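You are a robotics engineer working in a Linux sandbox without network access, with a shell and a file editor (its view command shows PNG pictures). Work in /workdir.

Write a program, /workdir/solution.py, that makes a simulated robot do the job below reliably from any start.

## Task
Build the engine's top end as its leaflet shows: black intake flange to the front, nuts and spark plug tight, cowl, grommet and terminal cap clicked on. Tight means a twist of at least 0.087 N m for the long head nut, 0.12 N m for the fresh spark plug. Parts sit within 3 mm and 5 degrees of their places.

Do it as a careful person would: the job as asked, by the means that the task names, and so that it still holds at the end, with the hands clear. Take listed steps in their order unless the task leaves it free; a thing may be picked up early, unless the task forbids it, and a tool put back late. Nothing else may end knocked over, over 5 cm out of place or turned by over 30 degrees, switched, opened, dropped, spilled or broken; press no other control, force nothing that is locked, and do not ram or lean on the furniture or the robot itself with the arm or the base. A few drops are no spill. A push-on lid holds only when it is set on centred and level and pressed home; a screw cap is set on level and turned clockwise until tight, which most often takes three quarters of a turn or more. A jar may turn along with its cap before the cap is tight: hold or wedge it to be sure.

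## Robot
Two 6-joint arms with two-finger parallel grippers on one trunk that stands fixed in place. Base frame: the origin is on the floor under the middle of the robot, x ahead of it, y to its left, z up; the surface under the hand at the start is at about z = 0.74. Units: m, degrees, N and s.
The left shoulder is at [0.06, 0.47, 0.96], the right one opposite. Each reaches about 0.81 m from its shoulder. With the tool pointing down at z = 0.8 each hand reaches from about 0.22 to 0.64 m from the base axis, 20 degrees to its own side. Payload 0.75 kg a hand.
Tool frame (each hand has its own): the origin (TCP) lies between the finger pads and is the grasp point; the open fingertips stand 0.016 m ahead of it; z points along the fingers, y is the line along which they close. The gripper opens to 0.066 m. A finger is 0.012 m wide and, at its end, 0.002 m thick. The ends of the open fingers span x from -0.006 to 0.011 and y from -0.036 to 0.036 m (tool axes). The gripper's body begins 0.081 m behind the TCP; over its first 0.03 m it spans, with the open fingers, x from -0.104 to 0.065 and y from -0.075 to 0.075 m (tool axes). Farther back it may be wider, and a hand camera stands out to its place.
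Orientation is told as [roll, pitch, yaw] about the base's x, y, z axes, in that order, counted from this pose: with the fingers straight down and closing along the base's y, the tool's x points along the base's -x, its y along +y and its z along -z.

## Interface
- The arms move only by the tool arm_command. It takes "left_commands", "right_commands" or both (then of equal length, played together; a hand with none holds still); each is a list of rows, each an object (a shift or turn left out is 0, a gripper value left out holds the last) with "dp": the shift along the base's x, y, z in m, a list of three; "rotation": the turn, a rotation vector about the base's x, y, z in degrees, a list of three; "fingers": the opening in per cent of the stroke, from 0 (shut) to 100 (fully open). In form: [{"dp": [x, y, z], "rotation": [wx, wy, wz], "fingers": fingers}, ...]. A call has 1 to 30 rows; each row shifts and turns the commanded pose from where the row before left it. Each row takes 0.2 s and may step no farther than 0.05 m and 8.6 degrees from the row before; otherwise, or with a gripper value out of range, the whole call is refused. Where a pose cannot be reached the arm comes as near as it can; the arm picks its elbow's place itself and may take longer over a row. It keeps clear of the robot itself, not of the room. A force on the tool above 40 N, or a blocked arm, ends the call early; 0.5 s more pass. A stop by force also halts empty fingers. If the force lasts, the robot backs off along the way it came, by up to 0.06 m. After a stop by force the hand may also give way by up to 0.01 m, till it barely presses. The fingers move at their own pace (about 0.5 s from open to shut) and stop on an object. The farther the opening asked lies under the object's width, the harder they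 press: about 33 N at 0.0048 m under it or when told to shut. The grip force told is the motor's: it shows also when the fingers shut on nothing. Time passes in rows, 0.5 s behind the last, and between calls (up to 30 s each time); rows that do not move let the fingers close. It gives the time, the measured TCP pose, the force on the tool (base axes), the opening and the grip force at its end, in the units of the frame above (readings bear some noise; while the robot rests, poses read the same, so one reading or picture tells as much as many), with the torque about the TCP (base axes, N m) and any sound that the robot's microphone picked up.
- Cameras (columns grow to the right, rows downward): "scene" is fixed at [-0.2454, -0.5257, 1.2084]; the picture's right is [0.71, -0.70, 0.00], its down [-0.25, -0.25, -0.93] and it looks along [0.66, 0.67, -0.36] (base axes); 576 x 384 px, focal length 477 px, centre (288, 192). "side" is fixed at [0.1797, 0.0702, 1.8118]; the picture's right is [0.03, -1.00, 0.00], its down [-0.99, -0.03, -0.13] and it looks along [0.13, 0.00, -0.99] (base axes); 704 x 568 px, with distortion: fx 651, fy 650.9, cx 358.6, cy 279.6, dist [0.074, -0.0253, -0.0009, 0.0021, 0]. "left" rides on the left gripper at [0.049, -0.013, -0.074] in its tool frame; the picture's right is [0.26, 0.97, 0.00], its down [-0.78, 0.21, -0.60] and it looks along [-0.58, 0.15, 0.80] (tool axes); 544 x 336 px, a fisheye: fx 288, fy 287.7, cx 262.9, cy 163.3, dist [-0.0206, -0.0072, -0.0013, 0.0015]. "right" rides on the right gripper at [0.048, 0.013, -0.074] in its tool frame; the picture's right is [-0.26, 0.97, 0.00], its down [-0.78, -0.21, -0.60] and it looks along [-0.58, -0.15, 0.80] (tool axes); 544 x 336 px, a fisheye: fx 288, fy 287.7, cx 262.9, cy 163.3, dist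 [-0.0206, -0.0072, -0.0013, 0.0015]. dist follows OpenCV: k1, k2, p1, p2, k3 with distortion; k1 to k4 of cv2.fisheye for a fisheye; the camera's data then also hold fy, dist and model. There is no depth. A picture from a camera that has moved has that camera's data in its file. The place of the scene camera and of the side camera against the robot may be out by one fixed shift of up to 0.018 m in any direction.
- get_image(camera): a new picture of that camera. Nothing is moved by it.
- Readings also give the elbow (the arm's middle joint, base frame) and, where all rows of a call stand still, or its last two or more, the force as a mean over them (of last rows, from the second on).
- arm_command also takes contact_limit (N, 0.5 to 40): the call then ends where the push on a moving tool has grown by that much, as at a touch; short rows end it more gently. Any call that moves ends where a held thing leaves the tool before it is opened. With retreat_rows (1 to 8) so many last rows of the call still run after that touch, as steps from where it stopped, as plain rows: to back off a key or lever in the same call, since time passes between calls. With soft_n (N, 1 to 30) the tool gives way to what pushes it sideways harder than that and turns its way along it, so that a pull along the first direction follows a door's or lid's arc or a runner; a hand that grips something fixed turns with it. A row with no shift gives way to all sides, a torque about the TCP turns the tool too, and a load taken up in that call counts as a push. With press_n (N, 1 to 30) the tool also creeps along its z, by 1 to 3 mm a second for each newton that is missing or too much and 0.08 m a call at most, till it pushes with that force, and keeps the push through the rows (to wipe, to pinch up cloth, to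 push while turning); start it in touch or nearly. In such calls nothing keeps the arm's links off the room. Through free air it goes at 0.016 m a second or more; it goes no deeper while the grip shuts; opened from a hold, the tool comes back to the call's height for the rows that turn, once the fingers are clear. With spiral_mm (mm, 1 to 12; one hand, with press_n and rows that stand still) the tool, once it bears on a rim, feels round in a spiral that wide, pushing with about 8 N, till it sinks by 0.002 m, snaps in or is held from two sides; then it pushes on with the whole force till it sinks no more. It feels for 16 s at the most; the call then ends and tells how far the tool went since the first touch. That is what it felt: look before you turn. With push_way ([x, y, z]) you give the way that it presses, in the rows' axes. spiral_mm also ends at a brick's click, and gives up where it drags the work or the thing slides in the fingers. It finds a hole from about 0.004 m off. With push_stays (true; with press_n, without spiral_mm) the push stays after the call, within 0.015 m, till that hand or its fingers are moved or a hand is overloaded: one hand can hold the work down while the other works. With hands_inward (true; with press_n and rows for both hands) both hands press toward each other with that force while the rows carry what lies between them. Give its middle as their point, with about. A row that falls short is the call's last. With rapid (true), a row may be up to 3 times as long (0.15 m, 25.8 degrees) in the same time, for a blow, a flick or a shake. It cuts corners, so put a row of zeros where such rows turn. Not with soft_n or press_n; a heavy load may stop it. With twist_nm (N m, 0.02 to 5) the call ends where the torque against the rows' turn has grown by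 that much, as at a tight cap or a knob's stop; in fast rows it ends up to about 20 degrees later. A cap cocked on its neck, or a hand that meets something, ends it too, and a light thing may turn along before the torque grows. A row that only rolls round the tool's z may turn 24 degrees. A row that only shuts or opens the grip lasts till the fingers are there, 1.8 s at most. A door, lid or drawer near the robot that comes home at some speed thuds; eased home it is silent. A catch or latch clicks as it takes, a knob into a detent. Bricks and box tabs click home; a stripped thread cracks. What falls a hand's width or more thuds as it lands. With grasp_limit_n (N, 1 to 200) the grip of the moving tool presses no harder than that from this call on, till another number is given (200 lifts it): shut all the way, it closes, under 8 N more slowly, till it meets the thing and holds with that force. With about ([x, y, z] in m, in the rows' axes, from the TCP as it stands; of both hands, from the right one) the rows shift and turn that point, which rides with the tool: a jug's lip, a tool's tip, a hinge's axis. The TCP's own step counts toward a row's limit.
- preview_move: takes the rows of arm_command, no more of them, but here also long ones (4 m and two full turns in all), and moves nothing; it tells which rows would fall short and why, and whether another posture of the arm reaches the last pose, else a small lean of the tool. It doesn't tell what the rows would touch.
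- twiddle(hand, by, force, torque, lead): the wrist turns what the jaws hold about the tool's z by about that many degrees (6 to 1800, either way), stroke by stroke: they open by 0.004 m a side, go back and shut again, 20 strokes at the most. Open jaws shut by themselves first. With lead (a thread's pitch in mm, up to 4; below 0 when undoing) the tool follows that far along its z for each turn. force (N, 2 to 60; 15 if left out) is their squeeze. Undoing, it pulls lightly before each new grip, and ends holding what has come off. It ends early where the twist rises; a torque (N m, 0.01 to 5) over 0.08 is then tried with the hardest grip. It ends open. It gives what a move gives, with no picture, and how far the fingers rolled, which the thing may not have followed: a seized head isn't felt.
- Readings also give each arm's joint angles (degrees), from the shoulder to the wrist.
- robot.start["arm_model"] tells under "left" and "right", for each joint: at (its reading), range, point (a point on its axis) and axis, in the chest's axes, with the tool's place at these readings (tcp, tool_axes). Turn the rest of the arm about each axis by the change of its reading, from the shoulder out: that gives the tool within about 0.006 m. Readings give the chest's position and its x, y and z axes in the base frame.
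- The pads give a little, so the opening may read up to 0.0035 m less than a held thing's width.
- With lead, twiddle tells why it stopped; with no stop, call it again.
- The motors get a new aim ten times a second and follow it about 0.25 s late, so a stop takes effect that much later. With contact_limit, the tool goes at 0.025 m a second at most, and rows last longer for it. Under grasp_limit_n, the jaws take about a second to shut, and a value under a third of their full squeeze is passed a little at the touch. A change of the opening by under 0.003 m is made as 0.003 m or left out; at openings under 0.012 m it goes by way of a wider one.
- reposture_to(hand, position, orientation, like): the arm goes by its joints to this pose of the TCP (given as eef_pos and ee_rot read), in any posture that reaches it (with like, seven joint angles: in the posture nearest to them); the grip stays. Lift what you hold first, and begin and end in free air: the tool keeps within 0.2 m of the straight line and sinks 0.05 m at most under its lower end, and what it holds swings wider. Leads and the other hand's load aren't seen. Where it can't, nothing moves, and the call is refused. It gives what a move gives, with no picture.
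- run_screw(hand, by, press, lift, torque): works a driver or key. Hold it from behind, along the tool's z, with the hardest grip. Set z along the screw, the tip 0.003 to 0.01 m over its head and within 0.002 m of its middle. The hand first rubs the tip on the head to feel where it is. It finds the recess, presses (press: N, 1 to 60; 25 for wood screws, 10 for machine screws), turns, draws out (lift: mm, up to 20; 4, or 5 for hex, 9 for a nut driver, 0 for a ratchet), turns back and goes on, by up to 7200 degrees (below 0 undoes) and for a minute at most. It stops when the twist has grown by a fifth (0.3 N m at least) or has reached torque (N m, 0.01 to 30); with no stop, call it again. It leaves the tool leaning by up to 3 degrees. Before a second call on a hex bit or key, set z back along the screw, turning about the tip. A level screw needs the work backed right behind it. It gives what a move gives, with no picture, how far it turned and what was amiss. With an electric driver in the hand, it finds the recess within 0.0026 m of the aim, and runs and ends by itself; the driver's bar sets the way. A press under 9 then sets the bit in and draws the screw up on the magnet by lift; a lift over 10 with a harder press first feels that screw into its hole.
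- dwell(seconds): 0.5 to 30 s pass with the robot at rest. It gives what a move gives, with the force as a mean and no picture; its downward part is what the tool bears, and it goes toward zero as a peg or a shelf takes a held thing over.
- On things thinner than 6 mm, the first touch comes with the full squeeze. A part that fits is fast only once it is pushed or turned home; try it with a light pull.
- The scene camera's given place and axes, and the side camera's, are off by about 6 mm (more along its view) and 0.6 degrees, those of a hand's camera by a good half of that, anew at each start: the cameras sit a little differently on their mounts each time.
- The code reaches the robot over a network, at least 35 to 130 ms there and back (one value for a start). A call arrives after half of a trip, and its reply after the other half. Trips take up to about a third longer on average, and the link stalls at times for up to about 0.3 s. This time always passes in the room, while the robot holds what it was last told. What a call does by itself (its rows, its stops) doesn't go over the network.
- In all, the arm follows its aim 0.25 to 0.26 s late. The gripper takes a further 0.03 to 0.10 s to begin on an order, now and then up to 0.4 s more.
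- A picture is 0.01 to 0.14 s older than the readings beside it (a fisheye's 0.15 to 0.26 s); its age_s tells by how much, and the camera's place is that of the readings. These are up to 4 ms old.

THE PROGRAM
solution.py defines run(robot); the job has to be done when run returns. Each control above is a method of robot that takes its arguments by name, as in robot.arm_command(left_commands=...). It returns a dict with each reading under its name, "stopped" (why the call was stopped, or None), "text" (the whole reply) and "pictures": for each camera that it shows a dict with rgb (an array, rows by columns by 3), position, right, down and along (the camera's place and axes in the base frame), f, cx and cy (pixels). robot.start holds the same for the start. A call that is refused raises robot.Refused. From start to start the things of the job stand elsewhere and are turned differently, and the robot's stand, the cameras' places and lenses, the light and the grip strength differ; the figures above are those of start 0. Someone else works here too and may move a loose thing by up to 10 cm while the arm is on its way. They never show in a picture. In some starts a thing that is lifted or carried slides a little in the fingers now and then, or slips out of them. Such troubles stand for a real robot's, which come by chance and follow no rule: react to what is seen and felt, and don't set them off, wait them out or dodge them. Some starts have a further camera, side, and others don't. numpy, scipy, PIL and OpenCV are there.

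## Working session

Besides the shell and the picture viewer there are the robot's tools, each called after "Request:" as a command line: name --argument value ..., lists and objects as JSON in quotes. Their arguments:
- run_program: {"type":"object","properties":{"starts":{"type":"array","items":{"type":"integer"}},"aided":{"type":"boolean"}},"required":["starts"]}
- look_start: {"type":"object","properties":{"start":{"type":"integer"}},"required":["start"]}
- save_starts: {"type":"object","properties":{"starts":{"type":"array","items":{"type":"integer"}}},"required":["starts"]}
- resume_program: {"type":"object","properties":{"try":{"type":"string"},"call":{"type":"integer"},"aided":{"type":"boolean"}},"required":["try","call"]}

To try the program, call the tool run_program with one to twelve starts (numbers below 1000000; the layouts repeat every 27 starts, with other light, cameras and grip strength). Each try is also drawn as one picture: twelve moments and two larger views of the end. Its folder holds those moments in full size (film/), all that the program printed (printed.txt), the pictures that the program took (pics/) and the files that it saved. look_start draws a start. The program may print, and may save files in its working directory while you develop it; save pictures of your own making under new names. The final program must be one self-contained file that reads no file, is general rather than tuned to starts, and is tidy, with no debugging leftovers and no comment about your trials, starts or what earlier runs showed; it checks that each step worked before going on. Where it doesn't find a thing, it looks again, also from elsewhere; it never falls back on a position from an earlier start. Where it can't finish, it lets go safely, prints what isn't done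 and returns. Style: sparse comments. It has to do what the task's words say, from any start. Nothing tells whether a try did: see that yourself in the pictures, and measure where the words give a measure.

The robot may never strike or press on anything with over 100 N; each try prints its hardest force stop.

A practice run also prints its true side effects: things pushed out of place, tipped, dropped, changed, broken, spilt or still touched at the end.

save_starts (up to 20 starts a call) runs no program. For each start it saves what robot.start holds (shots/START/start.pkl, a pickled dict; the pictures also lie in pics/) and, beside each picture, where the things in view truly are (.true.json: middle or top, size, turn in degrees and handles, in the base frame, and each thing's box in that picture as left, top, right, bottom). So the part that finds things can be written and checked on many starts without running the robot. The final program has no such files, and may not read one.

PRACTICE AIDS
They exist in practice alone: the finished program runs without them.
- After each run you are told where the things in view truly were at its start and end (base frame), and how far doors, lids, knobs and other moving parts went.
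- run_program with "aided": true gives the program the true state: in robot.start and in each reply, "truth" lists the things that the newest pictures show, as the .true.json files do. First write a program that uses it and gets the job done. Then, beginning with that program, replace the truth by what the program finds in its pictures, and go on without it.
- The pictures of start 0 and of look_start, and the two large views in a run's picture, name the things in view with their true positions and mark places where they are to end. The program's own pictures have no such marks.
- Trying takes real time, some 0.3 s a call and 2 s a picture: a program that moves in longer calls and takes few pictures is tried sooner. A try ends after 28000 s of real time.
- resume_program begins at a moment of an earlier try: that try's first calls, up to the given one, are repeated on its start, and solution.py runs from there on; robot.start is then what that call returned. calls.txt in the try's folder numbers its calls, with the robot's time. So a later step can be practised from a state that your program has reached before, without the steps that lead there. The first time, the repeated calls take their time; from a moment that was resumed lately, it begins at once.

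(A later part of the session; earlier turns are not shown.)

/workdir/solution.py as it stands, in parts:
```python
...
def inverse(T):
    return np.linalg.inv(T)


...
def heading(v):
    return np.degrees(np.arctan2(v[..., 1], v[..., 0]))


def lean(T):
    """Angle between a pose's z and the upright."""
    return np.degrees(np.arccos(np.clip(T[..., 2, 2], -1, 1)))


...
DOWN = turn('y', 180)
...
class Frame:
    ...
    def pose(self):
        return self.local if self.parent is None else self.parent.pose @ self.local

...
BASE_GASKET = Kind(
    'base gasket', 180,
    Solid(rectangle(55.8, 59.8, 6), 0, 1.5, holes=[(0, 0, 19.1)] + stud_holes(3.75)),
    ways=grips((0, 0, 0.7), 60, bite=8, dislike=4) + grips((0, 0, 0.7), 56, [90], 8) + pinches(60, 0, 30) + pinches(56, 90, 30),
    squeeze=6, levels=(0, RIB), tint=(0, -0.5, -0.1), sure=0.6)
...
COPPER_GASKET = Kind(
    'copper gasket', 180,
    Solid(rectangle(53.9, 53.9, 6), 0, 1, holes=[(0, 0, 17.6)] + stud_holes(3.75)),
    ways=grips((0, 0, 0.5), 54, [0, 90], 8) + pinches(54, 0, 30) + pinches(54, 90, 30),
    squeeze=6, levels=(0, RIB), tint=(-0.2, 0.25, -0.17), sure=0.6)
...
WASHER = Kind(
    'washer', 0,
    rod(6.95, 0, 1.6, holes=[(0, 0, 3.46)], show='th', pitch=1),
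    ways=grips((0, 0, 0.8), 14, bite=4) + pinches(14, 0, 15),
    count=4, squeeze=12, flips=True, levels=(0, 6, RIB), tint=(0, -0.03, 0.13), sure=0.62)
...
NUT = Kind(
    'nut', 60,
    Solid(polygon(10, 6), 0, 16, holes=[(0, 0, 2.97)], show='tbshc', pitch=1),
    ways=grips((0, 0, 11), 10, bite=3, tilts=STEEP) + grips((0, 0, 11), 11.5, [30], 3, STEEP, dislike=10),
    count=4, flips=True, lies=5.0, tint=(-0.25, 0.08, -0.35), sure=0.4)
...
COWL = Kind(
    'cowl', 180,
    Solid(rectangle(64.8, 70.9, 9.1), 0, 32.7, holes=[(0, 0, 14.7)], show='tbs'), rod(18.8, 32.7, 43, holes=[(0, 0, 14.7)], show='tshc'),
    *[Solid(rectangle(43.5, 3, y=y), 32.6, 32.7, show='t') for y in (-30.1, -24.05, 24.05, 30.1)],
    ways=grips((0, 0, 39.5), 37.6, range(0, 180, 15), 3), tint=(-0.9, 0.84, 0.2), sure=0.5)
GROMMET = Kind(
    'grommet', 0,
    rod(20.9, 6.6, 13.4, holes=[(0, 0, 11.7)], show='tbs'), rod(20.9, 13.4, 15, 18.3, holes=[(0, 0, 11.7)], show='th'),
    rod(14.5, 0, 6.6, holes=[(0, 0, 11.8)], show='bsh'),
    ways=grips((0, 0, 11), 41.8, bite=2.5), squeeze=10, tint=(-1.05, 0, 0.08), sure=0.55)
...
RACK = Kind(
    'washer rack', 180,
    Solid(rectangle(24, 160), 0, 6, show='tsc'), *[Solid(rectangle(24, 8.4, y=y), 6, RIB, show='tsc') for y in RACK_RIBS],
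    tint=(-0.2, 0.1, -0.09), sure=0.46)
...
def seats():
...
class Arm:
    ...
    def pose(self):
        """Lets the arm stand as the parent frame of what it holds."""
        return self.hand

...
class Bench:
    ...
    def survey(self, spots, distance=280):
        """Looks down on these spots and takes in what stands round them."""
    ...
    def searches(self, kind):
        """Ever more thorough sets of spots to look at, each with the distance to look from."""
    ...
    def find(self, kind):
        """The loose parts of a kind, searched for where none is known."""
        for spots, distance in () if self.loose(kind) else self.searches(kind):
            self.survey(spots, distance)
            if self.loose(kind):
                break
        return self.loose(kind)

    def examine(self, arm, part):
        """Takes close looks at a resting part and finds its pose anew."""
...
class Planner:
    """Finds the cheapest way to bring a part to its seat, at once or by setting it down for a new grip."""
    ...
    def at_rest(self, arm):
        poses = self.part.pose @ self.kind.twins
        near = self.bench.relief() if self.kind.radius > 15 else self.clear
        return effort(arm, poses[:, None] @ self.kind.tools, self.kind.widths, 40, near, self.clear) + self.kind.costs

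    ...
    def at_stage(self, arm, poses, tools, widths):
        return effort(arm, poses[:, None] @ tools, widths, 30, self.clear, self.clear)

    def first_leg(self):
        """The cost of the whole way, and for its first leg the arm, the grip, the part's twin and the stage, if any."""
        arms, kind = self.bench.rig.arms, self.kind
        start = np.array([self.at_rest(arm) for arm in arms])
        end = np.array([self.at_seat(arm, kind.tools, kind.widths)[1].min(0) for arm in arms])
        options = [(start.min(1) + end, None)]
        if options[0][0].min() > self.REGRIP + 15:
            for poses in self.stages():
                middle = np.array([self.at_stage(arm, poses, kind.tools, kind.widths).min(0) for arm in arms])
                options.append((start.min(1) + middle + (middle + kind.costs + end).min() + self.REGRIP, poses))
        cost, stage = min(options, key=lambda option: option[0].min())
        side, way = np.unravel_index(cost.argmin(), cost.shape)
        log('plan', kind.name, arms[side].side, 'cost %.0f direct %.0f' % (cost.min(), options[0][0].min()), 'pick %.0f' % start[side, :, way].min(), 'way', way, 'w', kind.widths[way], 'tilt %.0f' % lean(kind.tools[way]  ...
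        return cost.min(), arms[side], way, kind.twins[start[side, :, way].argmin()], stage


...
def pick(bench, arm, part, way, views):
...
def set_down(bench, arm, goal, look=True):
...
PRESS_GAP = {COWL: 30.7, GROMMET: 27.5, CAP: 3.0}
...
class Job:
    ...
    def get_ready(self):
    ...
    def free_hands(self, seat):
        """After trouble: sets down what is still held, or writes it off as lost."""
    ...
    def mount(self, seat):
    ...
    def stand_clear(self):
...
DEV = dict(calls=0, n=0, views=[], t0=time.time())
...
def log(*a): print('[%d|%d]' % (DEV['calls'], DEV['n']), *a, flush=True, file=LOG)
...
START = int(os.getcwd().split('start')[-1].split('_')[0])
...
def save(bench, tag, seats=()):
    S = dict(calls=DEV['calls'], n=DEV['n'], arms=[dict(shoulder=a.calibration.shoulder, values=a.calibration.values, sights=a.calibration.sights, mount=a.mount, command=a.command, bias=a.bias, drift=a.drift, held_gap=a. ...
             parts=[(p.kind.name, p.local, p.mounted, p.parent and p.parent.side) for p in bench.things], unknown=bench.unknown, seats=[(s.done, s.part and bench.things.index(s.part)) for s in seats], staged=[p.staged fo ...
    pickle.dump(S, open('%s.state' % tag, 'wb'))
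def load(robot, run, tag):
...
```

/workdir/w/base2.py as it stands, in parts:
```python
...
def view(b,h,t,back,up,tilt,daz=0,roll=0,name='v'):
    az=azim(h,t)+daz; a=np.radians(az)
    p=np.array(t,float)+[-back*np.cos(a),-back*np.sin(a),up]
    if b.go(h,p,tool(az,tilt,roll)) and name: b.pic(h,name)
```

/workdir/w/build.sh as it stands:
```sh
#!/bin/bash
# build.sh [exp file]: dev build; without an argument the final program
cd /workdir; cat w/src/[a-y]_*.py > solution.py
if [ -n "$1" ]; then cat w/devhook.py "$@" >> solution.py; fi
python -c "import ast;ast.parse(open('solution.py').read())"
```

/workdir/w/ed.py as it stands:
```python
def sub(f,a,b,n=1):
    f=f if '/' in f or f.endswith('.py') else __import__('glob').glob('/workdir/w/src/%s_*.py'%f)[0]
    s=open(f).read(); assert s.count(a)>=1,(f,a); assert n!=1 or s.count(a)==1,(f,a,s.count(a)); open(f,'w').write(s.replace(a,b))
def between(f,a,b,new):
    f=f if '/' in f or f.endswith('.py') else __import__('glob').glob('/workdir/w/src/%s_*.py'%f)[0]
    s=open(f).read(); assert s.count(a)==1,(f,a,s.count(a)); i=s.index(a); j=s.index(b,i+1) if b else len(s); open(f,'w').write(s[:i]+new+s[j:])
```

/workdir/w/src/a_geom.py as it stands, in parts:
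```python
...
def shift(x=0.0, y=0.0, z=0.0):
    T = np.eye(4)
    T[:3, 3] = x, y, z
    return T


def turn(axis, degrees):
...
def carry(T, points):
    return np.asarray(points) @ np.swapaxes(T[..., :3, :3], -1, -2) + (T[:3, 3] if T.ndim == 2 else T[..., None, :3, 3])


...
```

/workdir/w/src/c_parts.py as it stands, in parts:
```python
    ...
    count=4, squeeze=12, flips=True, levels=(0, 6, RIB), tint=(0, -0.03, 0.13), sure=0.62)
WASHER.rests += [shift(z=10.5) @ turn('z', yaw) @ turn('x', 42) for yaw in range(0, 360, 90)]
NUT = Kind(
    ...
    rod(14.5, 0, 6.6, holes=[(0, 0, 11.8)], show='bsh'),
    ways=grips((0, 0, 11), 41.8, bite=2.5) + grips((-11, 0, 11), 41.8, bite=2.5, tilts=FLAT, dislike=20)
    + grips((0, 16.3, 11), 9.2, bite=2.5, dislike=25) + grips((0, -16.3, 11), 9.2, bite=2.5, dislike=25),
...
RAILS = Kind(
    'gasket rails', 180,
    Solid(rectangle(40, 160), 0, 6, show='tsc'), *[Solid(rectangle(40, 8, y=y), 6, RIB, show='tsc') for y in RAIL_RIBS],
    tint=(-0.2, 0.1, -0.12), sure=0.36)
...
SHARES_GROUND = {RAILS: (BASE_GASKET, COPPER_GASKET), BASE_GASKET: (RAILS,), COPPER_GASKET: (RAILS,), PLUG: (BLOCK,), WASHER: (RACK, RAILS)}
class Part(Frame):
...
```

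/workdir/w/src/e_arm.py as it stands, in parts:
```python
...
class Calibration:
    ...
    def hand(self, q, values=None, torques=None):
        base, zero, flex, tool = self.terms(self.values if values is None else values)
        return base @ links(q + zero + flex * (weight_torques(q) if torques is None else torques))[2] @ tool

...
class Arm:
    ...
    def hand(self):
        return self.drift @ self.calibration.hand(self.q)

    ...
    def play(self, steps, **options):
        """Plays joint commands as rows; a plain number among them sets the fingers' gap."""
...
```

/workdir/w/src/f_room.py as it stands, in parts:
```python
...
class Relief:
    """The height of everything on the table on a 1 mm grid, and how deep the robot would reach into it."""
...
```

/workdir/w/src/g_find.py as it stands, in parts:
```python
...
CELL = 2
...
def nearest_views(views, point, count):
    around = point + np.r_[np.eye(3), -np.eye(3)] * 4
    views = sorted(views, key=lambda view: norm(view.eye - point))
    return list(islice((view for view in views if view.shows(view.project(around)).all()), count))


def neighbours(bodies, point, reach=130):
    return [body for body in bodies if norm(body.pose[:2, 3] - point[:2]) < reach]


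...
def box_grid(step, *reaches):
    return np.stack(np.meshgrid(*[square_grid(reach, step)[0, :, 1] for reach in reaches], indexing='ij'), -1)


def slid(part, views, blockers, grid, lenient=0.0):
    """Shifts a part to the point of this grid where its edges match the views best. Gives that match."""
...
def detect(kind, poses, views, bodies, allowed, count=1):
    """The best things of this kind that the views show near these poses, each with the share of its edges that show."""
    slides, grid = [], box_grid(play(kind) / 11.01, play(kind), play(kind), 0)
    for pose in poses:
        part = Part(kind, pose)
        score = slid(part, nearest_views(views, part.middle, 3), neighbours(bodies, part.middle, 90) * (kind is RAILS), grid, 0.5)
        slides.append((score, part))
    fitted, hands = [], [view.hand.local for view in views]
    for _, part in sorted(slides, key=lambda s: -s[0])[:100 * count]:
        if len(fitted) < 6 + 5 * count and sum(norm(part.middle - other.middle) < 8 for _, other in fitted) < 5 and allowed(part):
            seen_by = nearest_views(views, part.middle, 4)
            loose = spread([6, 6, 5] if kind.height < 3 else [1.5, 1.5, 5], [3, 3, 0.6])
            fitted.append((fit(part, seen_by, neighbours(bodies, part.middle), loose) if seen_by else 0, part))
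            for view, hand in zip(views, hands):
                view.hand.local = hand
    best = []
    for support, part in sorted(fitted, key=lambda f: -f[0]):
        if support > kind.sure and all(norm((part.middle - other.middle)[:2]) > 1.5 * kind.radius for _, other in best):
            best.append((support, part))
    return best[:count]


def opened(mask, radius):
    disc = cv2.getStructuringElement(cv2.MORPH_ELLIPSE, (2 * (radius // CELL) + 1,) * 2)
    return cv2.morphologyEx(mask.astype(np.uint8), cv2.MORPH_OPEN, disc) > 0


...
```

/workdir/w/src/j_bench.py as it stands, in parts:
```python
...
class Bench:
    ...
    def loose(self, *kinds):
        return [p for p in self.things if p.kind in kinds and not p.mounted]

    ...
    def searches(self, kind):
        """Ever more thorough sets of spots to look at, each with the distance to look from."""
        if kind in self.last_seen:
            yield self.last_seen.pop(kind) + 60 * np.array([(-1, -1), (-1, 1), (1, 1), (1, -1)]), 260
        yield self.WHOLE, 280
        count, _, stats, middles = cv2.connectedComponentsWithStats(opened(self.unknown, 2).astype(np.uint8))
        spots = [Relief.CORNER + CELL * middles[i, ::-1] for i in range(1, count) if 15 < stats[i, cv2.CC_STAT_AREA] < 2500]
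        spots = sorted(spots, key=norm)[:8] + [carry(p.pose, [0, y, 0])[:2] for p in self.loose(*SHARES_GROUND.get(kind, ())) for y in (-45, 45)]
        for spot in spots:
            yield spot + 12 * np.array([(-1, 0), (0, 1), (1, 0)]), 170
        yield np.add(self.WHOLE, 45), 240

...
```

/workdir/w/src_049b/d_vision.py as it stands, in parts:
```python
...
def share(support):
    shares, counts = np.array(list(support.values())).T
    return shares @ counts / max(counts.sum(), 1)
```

```bash
cd /workdir; sed -i 's/grips((-11, 0, 11), 41.8/grips((-11, 0, 11), 39/' w/src/c_parts.py; cat w/u4.py; export OMP_NUM_THREADS=1; (timeout 500 python w/u4.py 110 114 125 108 117 129 > /tmp/pa.txt 2>&1 &  timeout 500 python w/u4.py 128 124 119 115 132 121 > /tmp/pb.txt 2>&1; wait); cut -c1-260 /tmp/pa.txt /tmp/pb.txt
```

```text
exec(open('w/dev.py').read())
cv2.setNumThreads(1)
for s in map(int,sys.argv[1:]):
    b,V=survey(s); t=time.time(); truth=b.things; b.things=[]; log=lambda *a:None
    b.take_in(V,np.min([norm(GROUND - spot) for spot in b.WHOLE], 0) < 140); out=''
    for q in truth+[Part(RACK, shift(-155, -225)), Part(BLOCK, shift(-25, -150)), Part(RAILS, shift(-135, 225))]:
        c=[p for p in b.things if p.kind is q.kind]; p=min(c,key=lambda p:norm(q.middle-p.middle)) if c else None
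        if p is None or norm(q.middle-p.middle)>3.5 or abs(min(lean(p.pose),180-lean(p.pose))-lean(q.pose))>15: out+=' | %s %s %s'%(q.kind.name,q.middle.round(),'none' if p is None else '%s lean %.0f/%.0f'%((p.middle-q.middle).round(),lean(p.pose),lean(q.pose)))
    print(s,len(b.things),'%.0fs'%(time.time()-t),out,flush=True)
    pickle.dump(([(p.kind.name,p.local) for p in b.things],b.unknown),open('/tmp/det%d.pkl'%s,'wb'))
110 19 57s  | washer [-152. -235.    7.] [-4. 32.  9.] lean 2/0
114 19 53s 
125 19 66s  | washer [-156. -190.    7.] [-1. -1.  4.] lean 31/0
108 19 62s  | washer [-155. -281.   11.] [ 0. -1. -4.] lean 5/43
117 19 66s 
129 18 63s  | spark plug [ -25. -150.   27.] [ 1. -0. -4.] lean 1/0 | washer [-155. -212.   11.] [ -1. -35.   5.] lean 1/46
128 19 61s 
124 19 48s 
119 19 62s  | spark plug [ -25. -150.   27.] [ 2.  0. -3.] lean 0/0
115 18 66s  | washer [-157. -256.   12.] [  2. -35.   4.] lean 2/47
132 18 59s  | washer [-150. -212.   11.] [ -3. -48.  -4.] lean 2/46
121 18 73s  | washer [-155. -203.   16.] [-0. 44. -0.] lean 4/0
```

```bash
cd /workdir; export OMP_NUM_THREADS=1; python -m cProfile -s cumtime w/u4.py 114 | head -44 | cut -c1-110
```

```text
114 19 81s 
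         53717839 function calls (53021165 primitive calls) in 82.199 seconds

   Ordered by: cumulative time

   ncalls  tottime  percall  cumtime  percall filename:lineno(function)
    542/1    0.012    0.000   82.206   82.206 {built-in method builtins.exec}
        1    0.020    0.020   82.206   82.206 u4.py:1(<module>)
        1    0.009    0.009   80.943   80.943 j_bench.py:82(take_in)
       13    0.175    0.013   80.440    6.188 g_find.py:145(detect)
    14939    2.002    0.000   55.485    0.004 g_find.py:52(slid)
    45902    1.196    0.000   29.362    0.001 d_vision.py:90(outline)
    50334    0.304    0.000   19.726    0.000 b_solid.py:102(hides)
   148388    9.425    0.000   19.385    0.000 b_solid.py:65(hides)
    42952    6.634    0.000   19.086    0.000 d_vision.py:141(matches)
   241653    3.574    0.000   13.163    0.000 d_vision.py:29(project)
    15602    0.257    0.000   10.211    0.001 g_find.py:34(nearest_views)
    45737    1.246    0.000    8.813    0.000 d_vision.py:100(across)
  1462630    3.547    0.000    8.178    0.000 a_geom.py:63(norm)
    60390    0.185    0.000    7.066    0.000 g_find.py:37(<genexpr>)
    14952    1.306    0.000    6.629    0.000 g_find.py:123(placements)
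   779481    6.115    0.000    6.115    0.000 {method 'reduce' of 'numpy.ufunc' objects}
   872107    4.125    0.000    5.510    0.000 a_geom.py:45(carry)
      171    0.003    0.000    4.832    0.028 g_find.py:88(fit)
      171    0.257    0.002    4.809    0.028 d_vision.py:156(refine)
   352968    0.284    0.000    4.647    0.000 a_geom.py:41(inverse)
   352968    1.942    0.000    4.321    0.000 _linalg.py:557(inv)
  1462630    0.472    0.000    3.862    0.000 einsumfunc.py:1057(einsum)
      393    3.742    0.010    3.742    0.010 {filter2D}
    42952    0.055    0.000    3.451    0.000 _filters.py:1874(maximum_filter)
  1561410    0.774    0.000    3.441    0.000 fromnumeric.py:51(_wrapfunc)
    42952    0.514    0.000    3.396    0.000 _filters.py:1735(_min_or_max_filter)
  1462630    3.389    0.000    3.389    0.000 {built-in method numpy._core._multiarray_umath.c_einsum}
   241743    2.212    0.000    2.975    0.000 _polynomial_impl.py:711(polyval)
    52724    0.923    0.000    2.910    0.000 numeric.py:1556(cross)
   151613    0.104    0.000    2.790    0.000 d_vision.py:87(shows)
   152910    0.993    0.000    2.750    0.000 d_vision.py:83(at)
   216836    0.241    0.000    2.631    0.000 {built-in method builtins.sorted}
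    45902    1.201    0.000    2.408    0.000 b_solid.py:96(facing)
   280836    0.295    0.000    2.388    0.000 g_find.py:36(<lambda>)
   242751    0.853    0.000    2.262    0.000 a_geom.py:67(unit)
   201200    0.660    0.000    2.260    0.000 numeric.py:1482(moveaxis)
      665    0.004    0.000    2.241    0.003 j_bench.py:94(allowed)
   245845    0.280    0.000    2.119    0.000 fromnumeric.py:2241(clip)
```

```bash
cd /workdir; cat > /tmp/e9.py <<'E'
import sys; sys.path.insert(0,'/workdir/w')
from ed import *
between('g','    slides, grid = [], box_grid','        if len(fitted) < 6','''    parts, grid = [Part(kind, pose) for pose in poses], box_grid(play(kind) / 11.01, play(kind), play(kind), 0)

    def match(part, looks):
        return slid(part, nearest_views(views, part.middle, looks), neighbours(bodies, part.middle, 90) * (kind is RAILS), grid, 0.5)
    if len(parts) > 300 * count:
        parts = sorted(parts, key=lambda part: -match(Part(kind, part.pose), 1))[:150 * count]
    fitted, hands = [], [view.hand.local for view in views]
    for part in sorted(parts, key=lambda part: -match(part, 3))[:100 * count]:
''')
sub('c',"""WASHER.rests += [shift(z=10.5) @ turn('z', yaw) @ turn('x', 42) for yaw in range(0, 360, 90)]""","""WASHER.rests += [shift(z=z) @ turn('z', yaw) @ turn('x', slant) for z, slant in ((9.6, 31), (11, 45)) for yaw in range(0, 360, 90)]""")
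between('j','''        yield self.WHOLE, 280
''','''        yield np.add(self.WHOLE, 45), 240''','''        for holder in self.loose(*SHARES_GROUND.get(kind, ())[:1]):
            yield carry(holder.pose, [(0, y * holder.kind.radius, 0) for y in np.linspace(-0.8, 0.8, 4)])[:, :2], 170
        yield self.WHOLE, 280
        count, _, stats, middles = cv2.connectedComponentsWithStats(opened(self.unknown, 2).astype(np.uint8))
        spots = [Relief.CORNER + CELL * middles[i, ::-1] for i in range(1, count) if 15 < stats[i, cv2.CC_STAT_AREA] < 2500]
        for spot in sorted(spots, key=norm)[:8]:
            yield spot + 12 * np.array([(-1, 0), (0, 1), (1, 0)]), 170
''')
E
python /tmp/e9.py; sed -i 's/^    pickle.dump/    #pickle.dump/' w/u4.py;export OMP_NUM_THREADS=1; (timeout 500 python w/u4.py 110 125 108 129 126 > /tmp/pa.txt 2>&1 &  timeout 500 python w/u4.py 116 115 132 121 133 > /tmp/pb.txt 2>&1; wait); cut -c1-260 /tmp/pa.txt /tmp/pb.txt
```

```text
110 19 40s  | washer [-152. -235.    7.] [-4. 32.  9.] lean 2/0
125 19 41s  | washer [-156. -190.    7.] [-1. -1.  3.] lean 31/0
108 19 37s 
129 18 38s  | spark plug [ -25. -150.   27.] [ 1. -0. -4.] lean 1/0 | washer [-155. -212.   11.] [ -1. -35.   5.] lean 1/46
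126 19 33s 
116 19 42s 
115 18 40s  | washer [-157. -256.   12.] [  2. -35.   4.] lean 2/47
132 18 36s  | washer [-150. -212.   11.] [ -3. -48.  -4.] lean 2/46
121 18 42s  | washer [-155. -203.   16.] [-0. 44. -0.] lean 4/0 | washer [-153. -259.    7.] [-1.  1.  3.] lean 16/0
133 19 39s 
```

```bash
cd /workdir; cat > w/full.py <<'E'


RESUME = os.path.exists('/workdir/w/resume.txt') and open('/workdir/w/resume.txt').read().split()
_print = print
def print(*a, **k):
    if not str(a[0]).startswith("Trying"): _print(*a, **k)
class Late(BaseException): pass
_deliver, _secure = Job.deliver, Job.secure
def deliver(self, seat):
    if time.time() - DEV['t0'] > LIMIT: raise Late()
    log('=== deliver', self.seats.index(seat), seat.kind.name, 't=%.0f' % self.rig.reply['time_s'], 'real %.0f' % (time.time() - DEV['t0']))
    save(self.bench, 'c%d' % DEV['calls'], self.seats); return _deliver(self, seat)
def secure(self, seat):
    if seat.lead or seat.kind in PRESS_GAP: save(self.bench, 'c%d' % DEV['calls'], self.seats)
    return _secure(self, seat)
Job.deliver, Job.secure = deliver, secure
SKIP, SPECIAL, LIMIT, TRIES = (), None, 9000, 6
def run(robot):
    try:
        if RESUME and robot.start['time_s'] > 1:
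            job = Job.__new__(Job); job.bench = load(robot, int(RESUME[0]), RESUME[1]); job.rig, job.seats = job.bench.rig, job.bench.seats
        else:
            job = Job(robot); job.get_ready()
        Job.TRIES = TRIES
        try:
            if SPECIAL: SPECIAL(job)
            for i, seat in enumerate(job.seats if not SPECIAL else ()):
                try:
                    if not seat.done and i not in SKIP: job.mount(seat)
                except Trouble as trouble:
                    log('STOPPED', trouble)
                    if seat.kind not in (WASHER, NUT, GROMMET, BASE_GASKET, COPPER_GASKET, COWL): break
        except Late: log('LATE')
        job.stand_clear()
        print('done', sum(s.done for s in job.seats), 't=%.0f' % job.rig.reply['time_s'], 'real %.0f' % (time.time() - DEV['t0']), 'cpu %.0f' % time.process_time())
    except Exception:
        log(traceback.format_exc()); print(traceback.format_exc()[-700:])
E
cat > w/b50.py <<'E'

def pinch_cycles(job):
    global PINCH
    bench, arm, seat, rng = job.bench, job.rig.right, job.seats[4], np.random.default_rng(START)
    part = min(bench.find(WASHER), key=lambda p: p.foot); rack = bench.loose(RACK)[0]
    home = inverse(rack.pose) @ part.pose; y0 = 44 * round(home[1, 3] / 44)
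    for k in range(99):
        if time.time() - DEV['t0'] > LIMIT: break
        PINCH = (5, 9, 3)[k % 3]; log('=== cycle', k, PINCH)
        try:
            job.free_hands(seat)
            if part not in bench.things:
                n = len(bench.loose(WASHER))
                for spots, distance in islice(bench.searches(WASHER), 2):
                    bench.survey(spots, distance)
                    if len(bench.loose(WASHER)) > n: break
                part = min(bench.loose(WASHER), key=lambda p: p.foot)
            views = bench.examine(arm, part); P = Planner(bench, part, seat); c = P.at_rest(arm)
            i, way = np.unravel_index(c.argmin(), c.shape); log('plan way', way, WASHER.pinched[way], 'cost %.0f' % c.min(), 'tilt %.0f' % lean(WASHER.tools[way] @ DOWN), 'in rack', carry(inverse(rack.pose), part.middle).round(1), 'closing %.0f' % heading((part.pose @ WASHER.twins[i] @ WASHER.tools[way])[:, 1]))
            part.local = part.local @ WASHER.twins[i]
            pick(bench, arm, part, way, views)
            goal = shift(*carry(rack.pose, [rng.uniform(-3, 3), y0 + rng.uniform(-9, 9), 6])) if k % 4 else shift(*rack.pose[:2, 3] + [50, rng.uniform(-60, -40)])
            poses = goal @ WASHER.turns
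            set_down(bench, arm, poses[P.at_stage(arm, poses, inverse(part.local)[None], WASHER.widths[[way]]).argmin()])
            log('CYCLE OK')
        except Trouble as t: log('TROUBLE', t)
LIMIT = 1750
if START in (217, 238): SPECIAL = pinch_cycles
elif START in (216, 222, 223, 240, 233): SKIP = range(8, 16)
else: SKIP = range(4, 12)
E
rm -f w/resume.txt; w/build.sh w/full.py w/b50.py; cat > w/lint.py <<'E'
import ast,builtins,sys,symtable
src=open('/workdir/solution.py').read(); top=symtable.symtable(src,'s','exec'); G={s.get_name() for s in top.get_symbols() if s.is_assigned() or s.is_imported()}|set(dir(builtins)); used=set()
def walk(t):
    for s in t.get_symbols():
        if s.is_referenced() and (s.is_global() or t is top):
            used.add(s.get_name())
            if s.get_name() not in G: print('undefined',s.get_name(),'in',t.get_name())
    for c in t.get_children(): walk(c)
walk(top); print('unused:',sorted(G-used-set(dir(builtins))))
for f in ast.walk(ast.parse(src)):
    if isinstance(f,ast.FunctionDef):
        st={n.id for n in ast.walk(f) if isinstance(n,ast.Name) and isinstance(n.ctx,ast.Store)}|{a.arg for a in f.args.args}; ld={n.id for n in ast.walk(f) if isinstance(n,ast.Name) and isinstance(n.ctx,ast.Load)}
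        if st-ld-{'_','self'}: print('unused local',f.name,st-ld-{'_','self'})
E
python w/lint.py
```

```text
unused: ['TRACE', 'run', 'shots', 'true_of']
unused local shot {'P', 'ims'}
```

```bash
cd /workdir; python - <<'E'
import sys; sys.path.insert(0,'/workdir/w')
from ed import *
sub('d','shares, counts = np.array(list(support.values())).T','shares, counts = np.reshape(list(support.values()), (-1, 2)).T')
E
w/build.sh w/full.py w/b50.py
```

```text
(no output)
```

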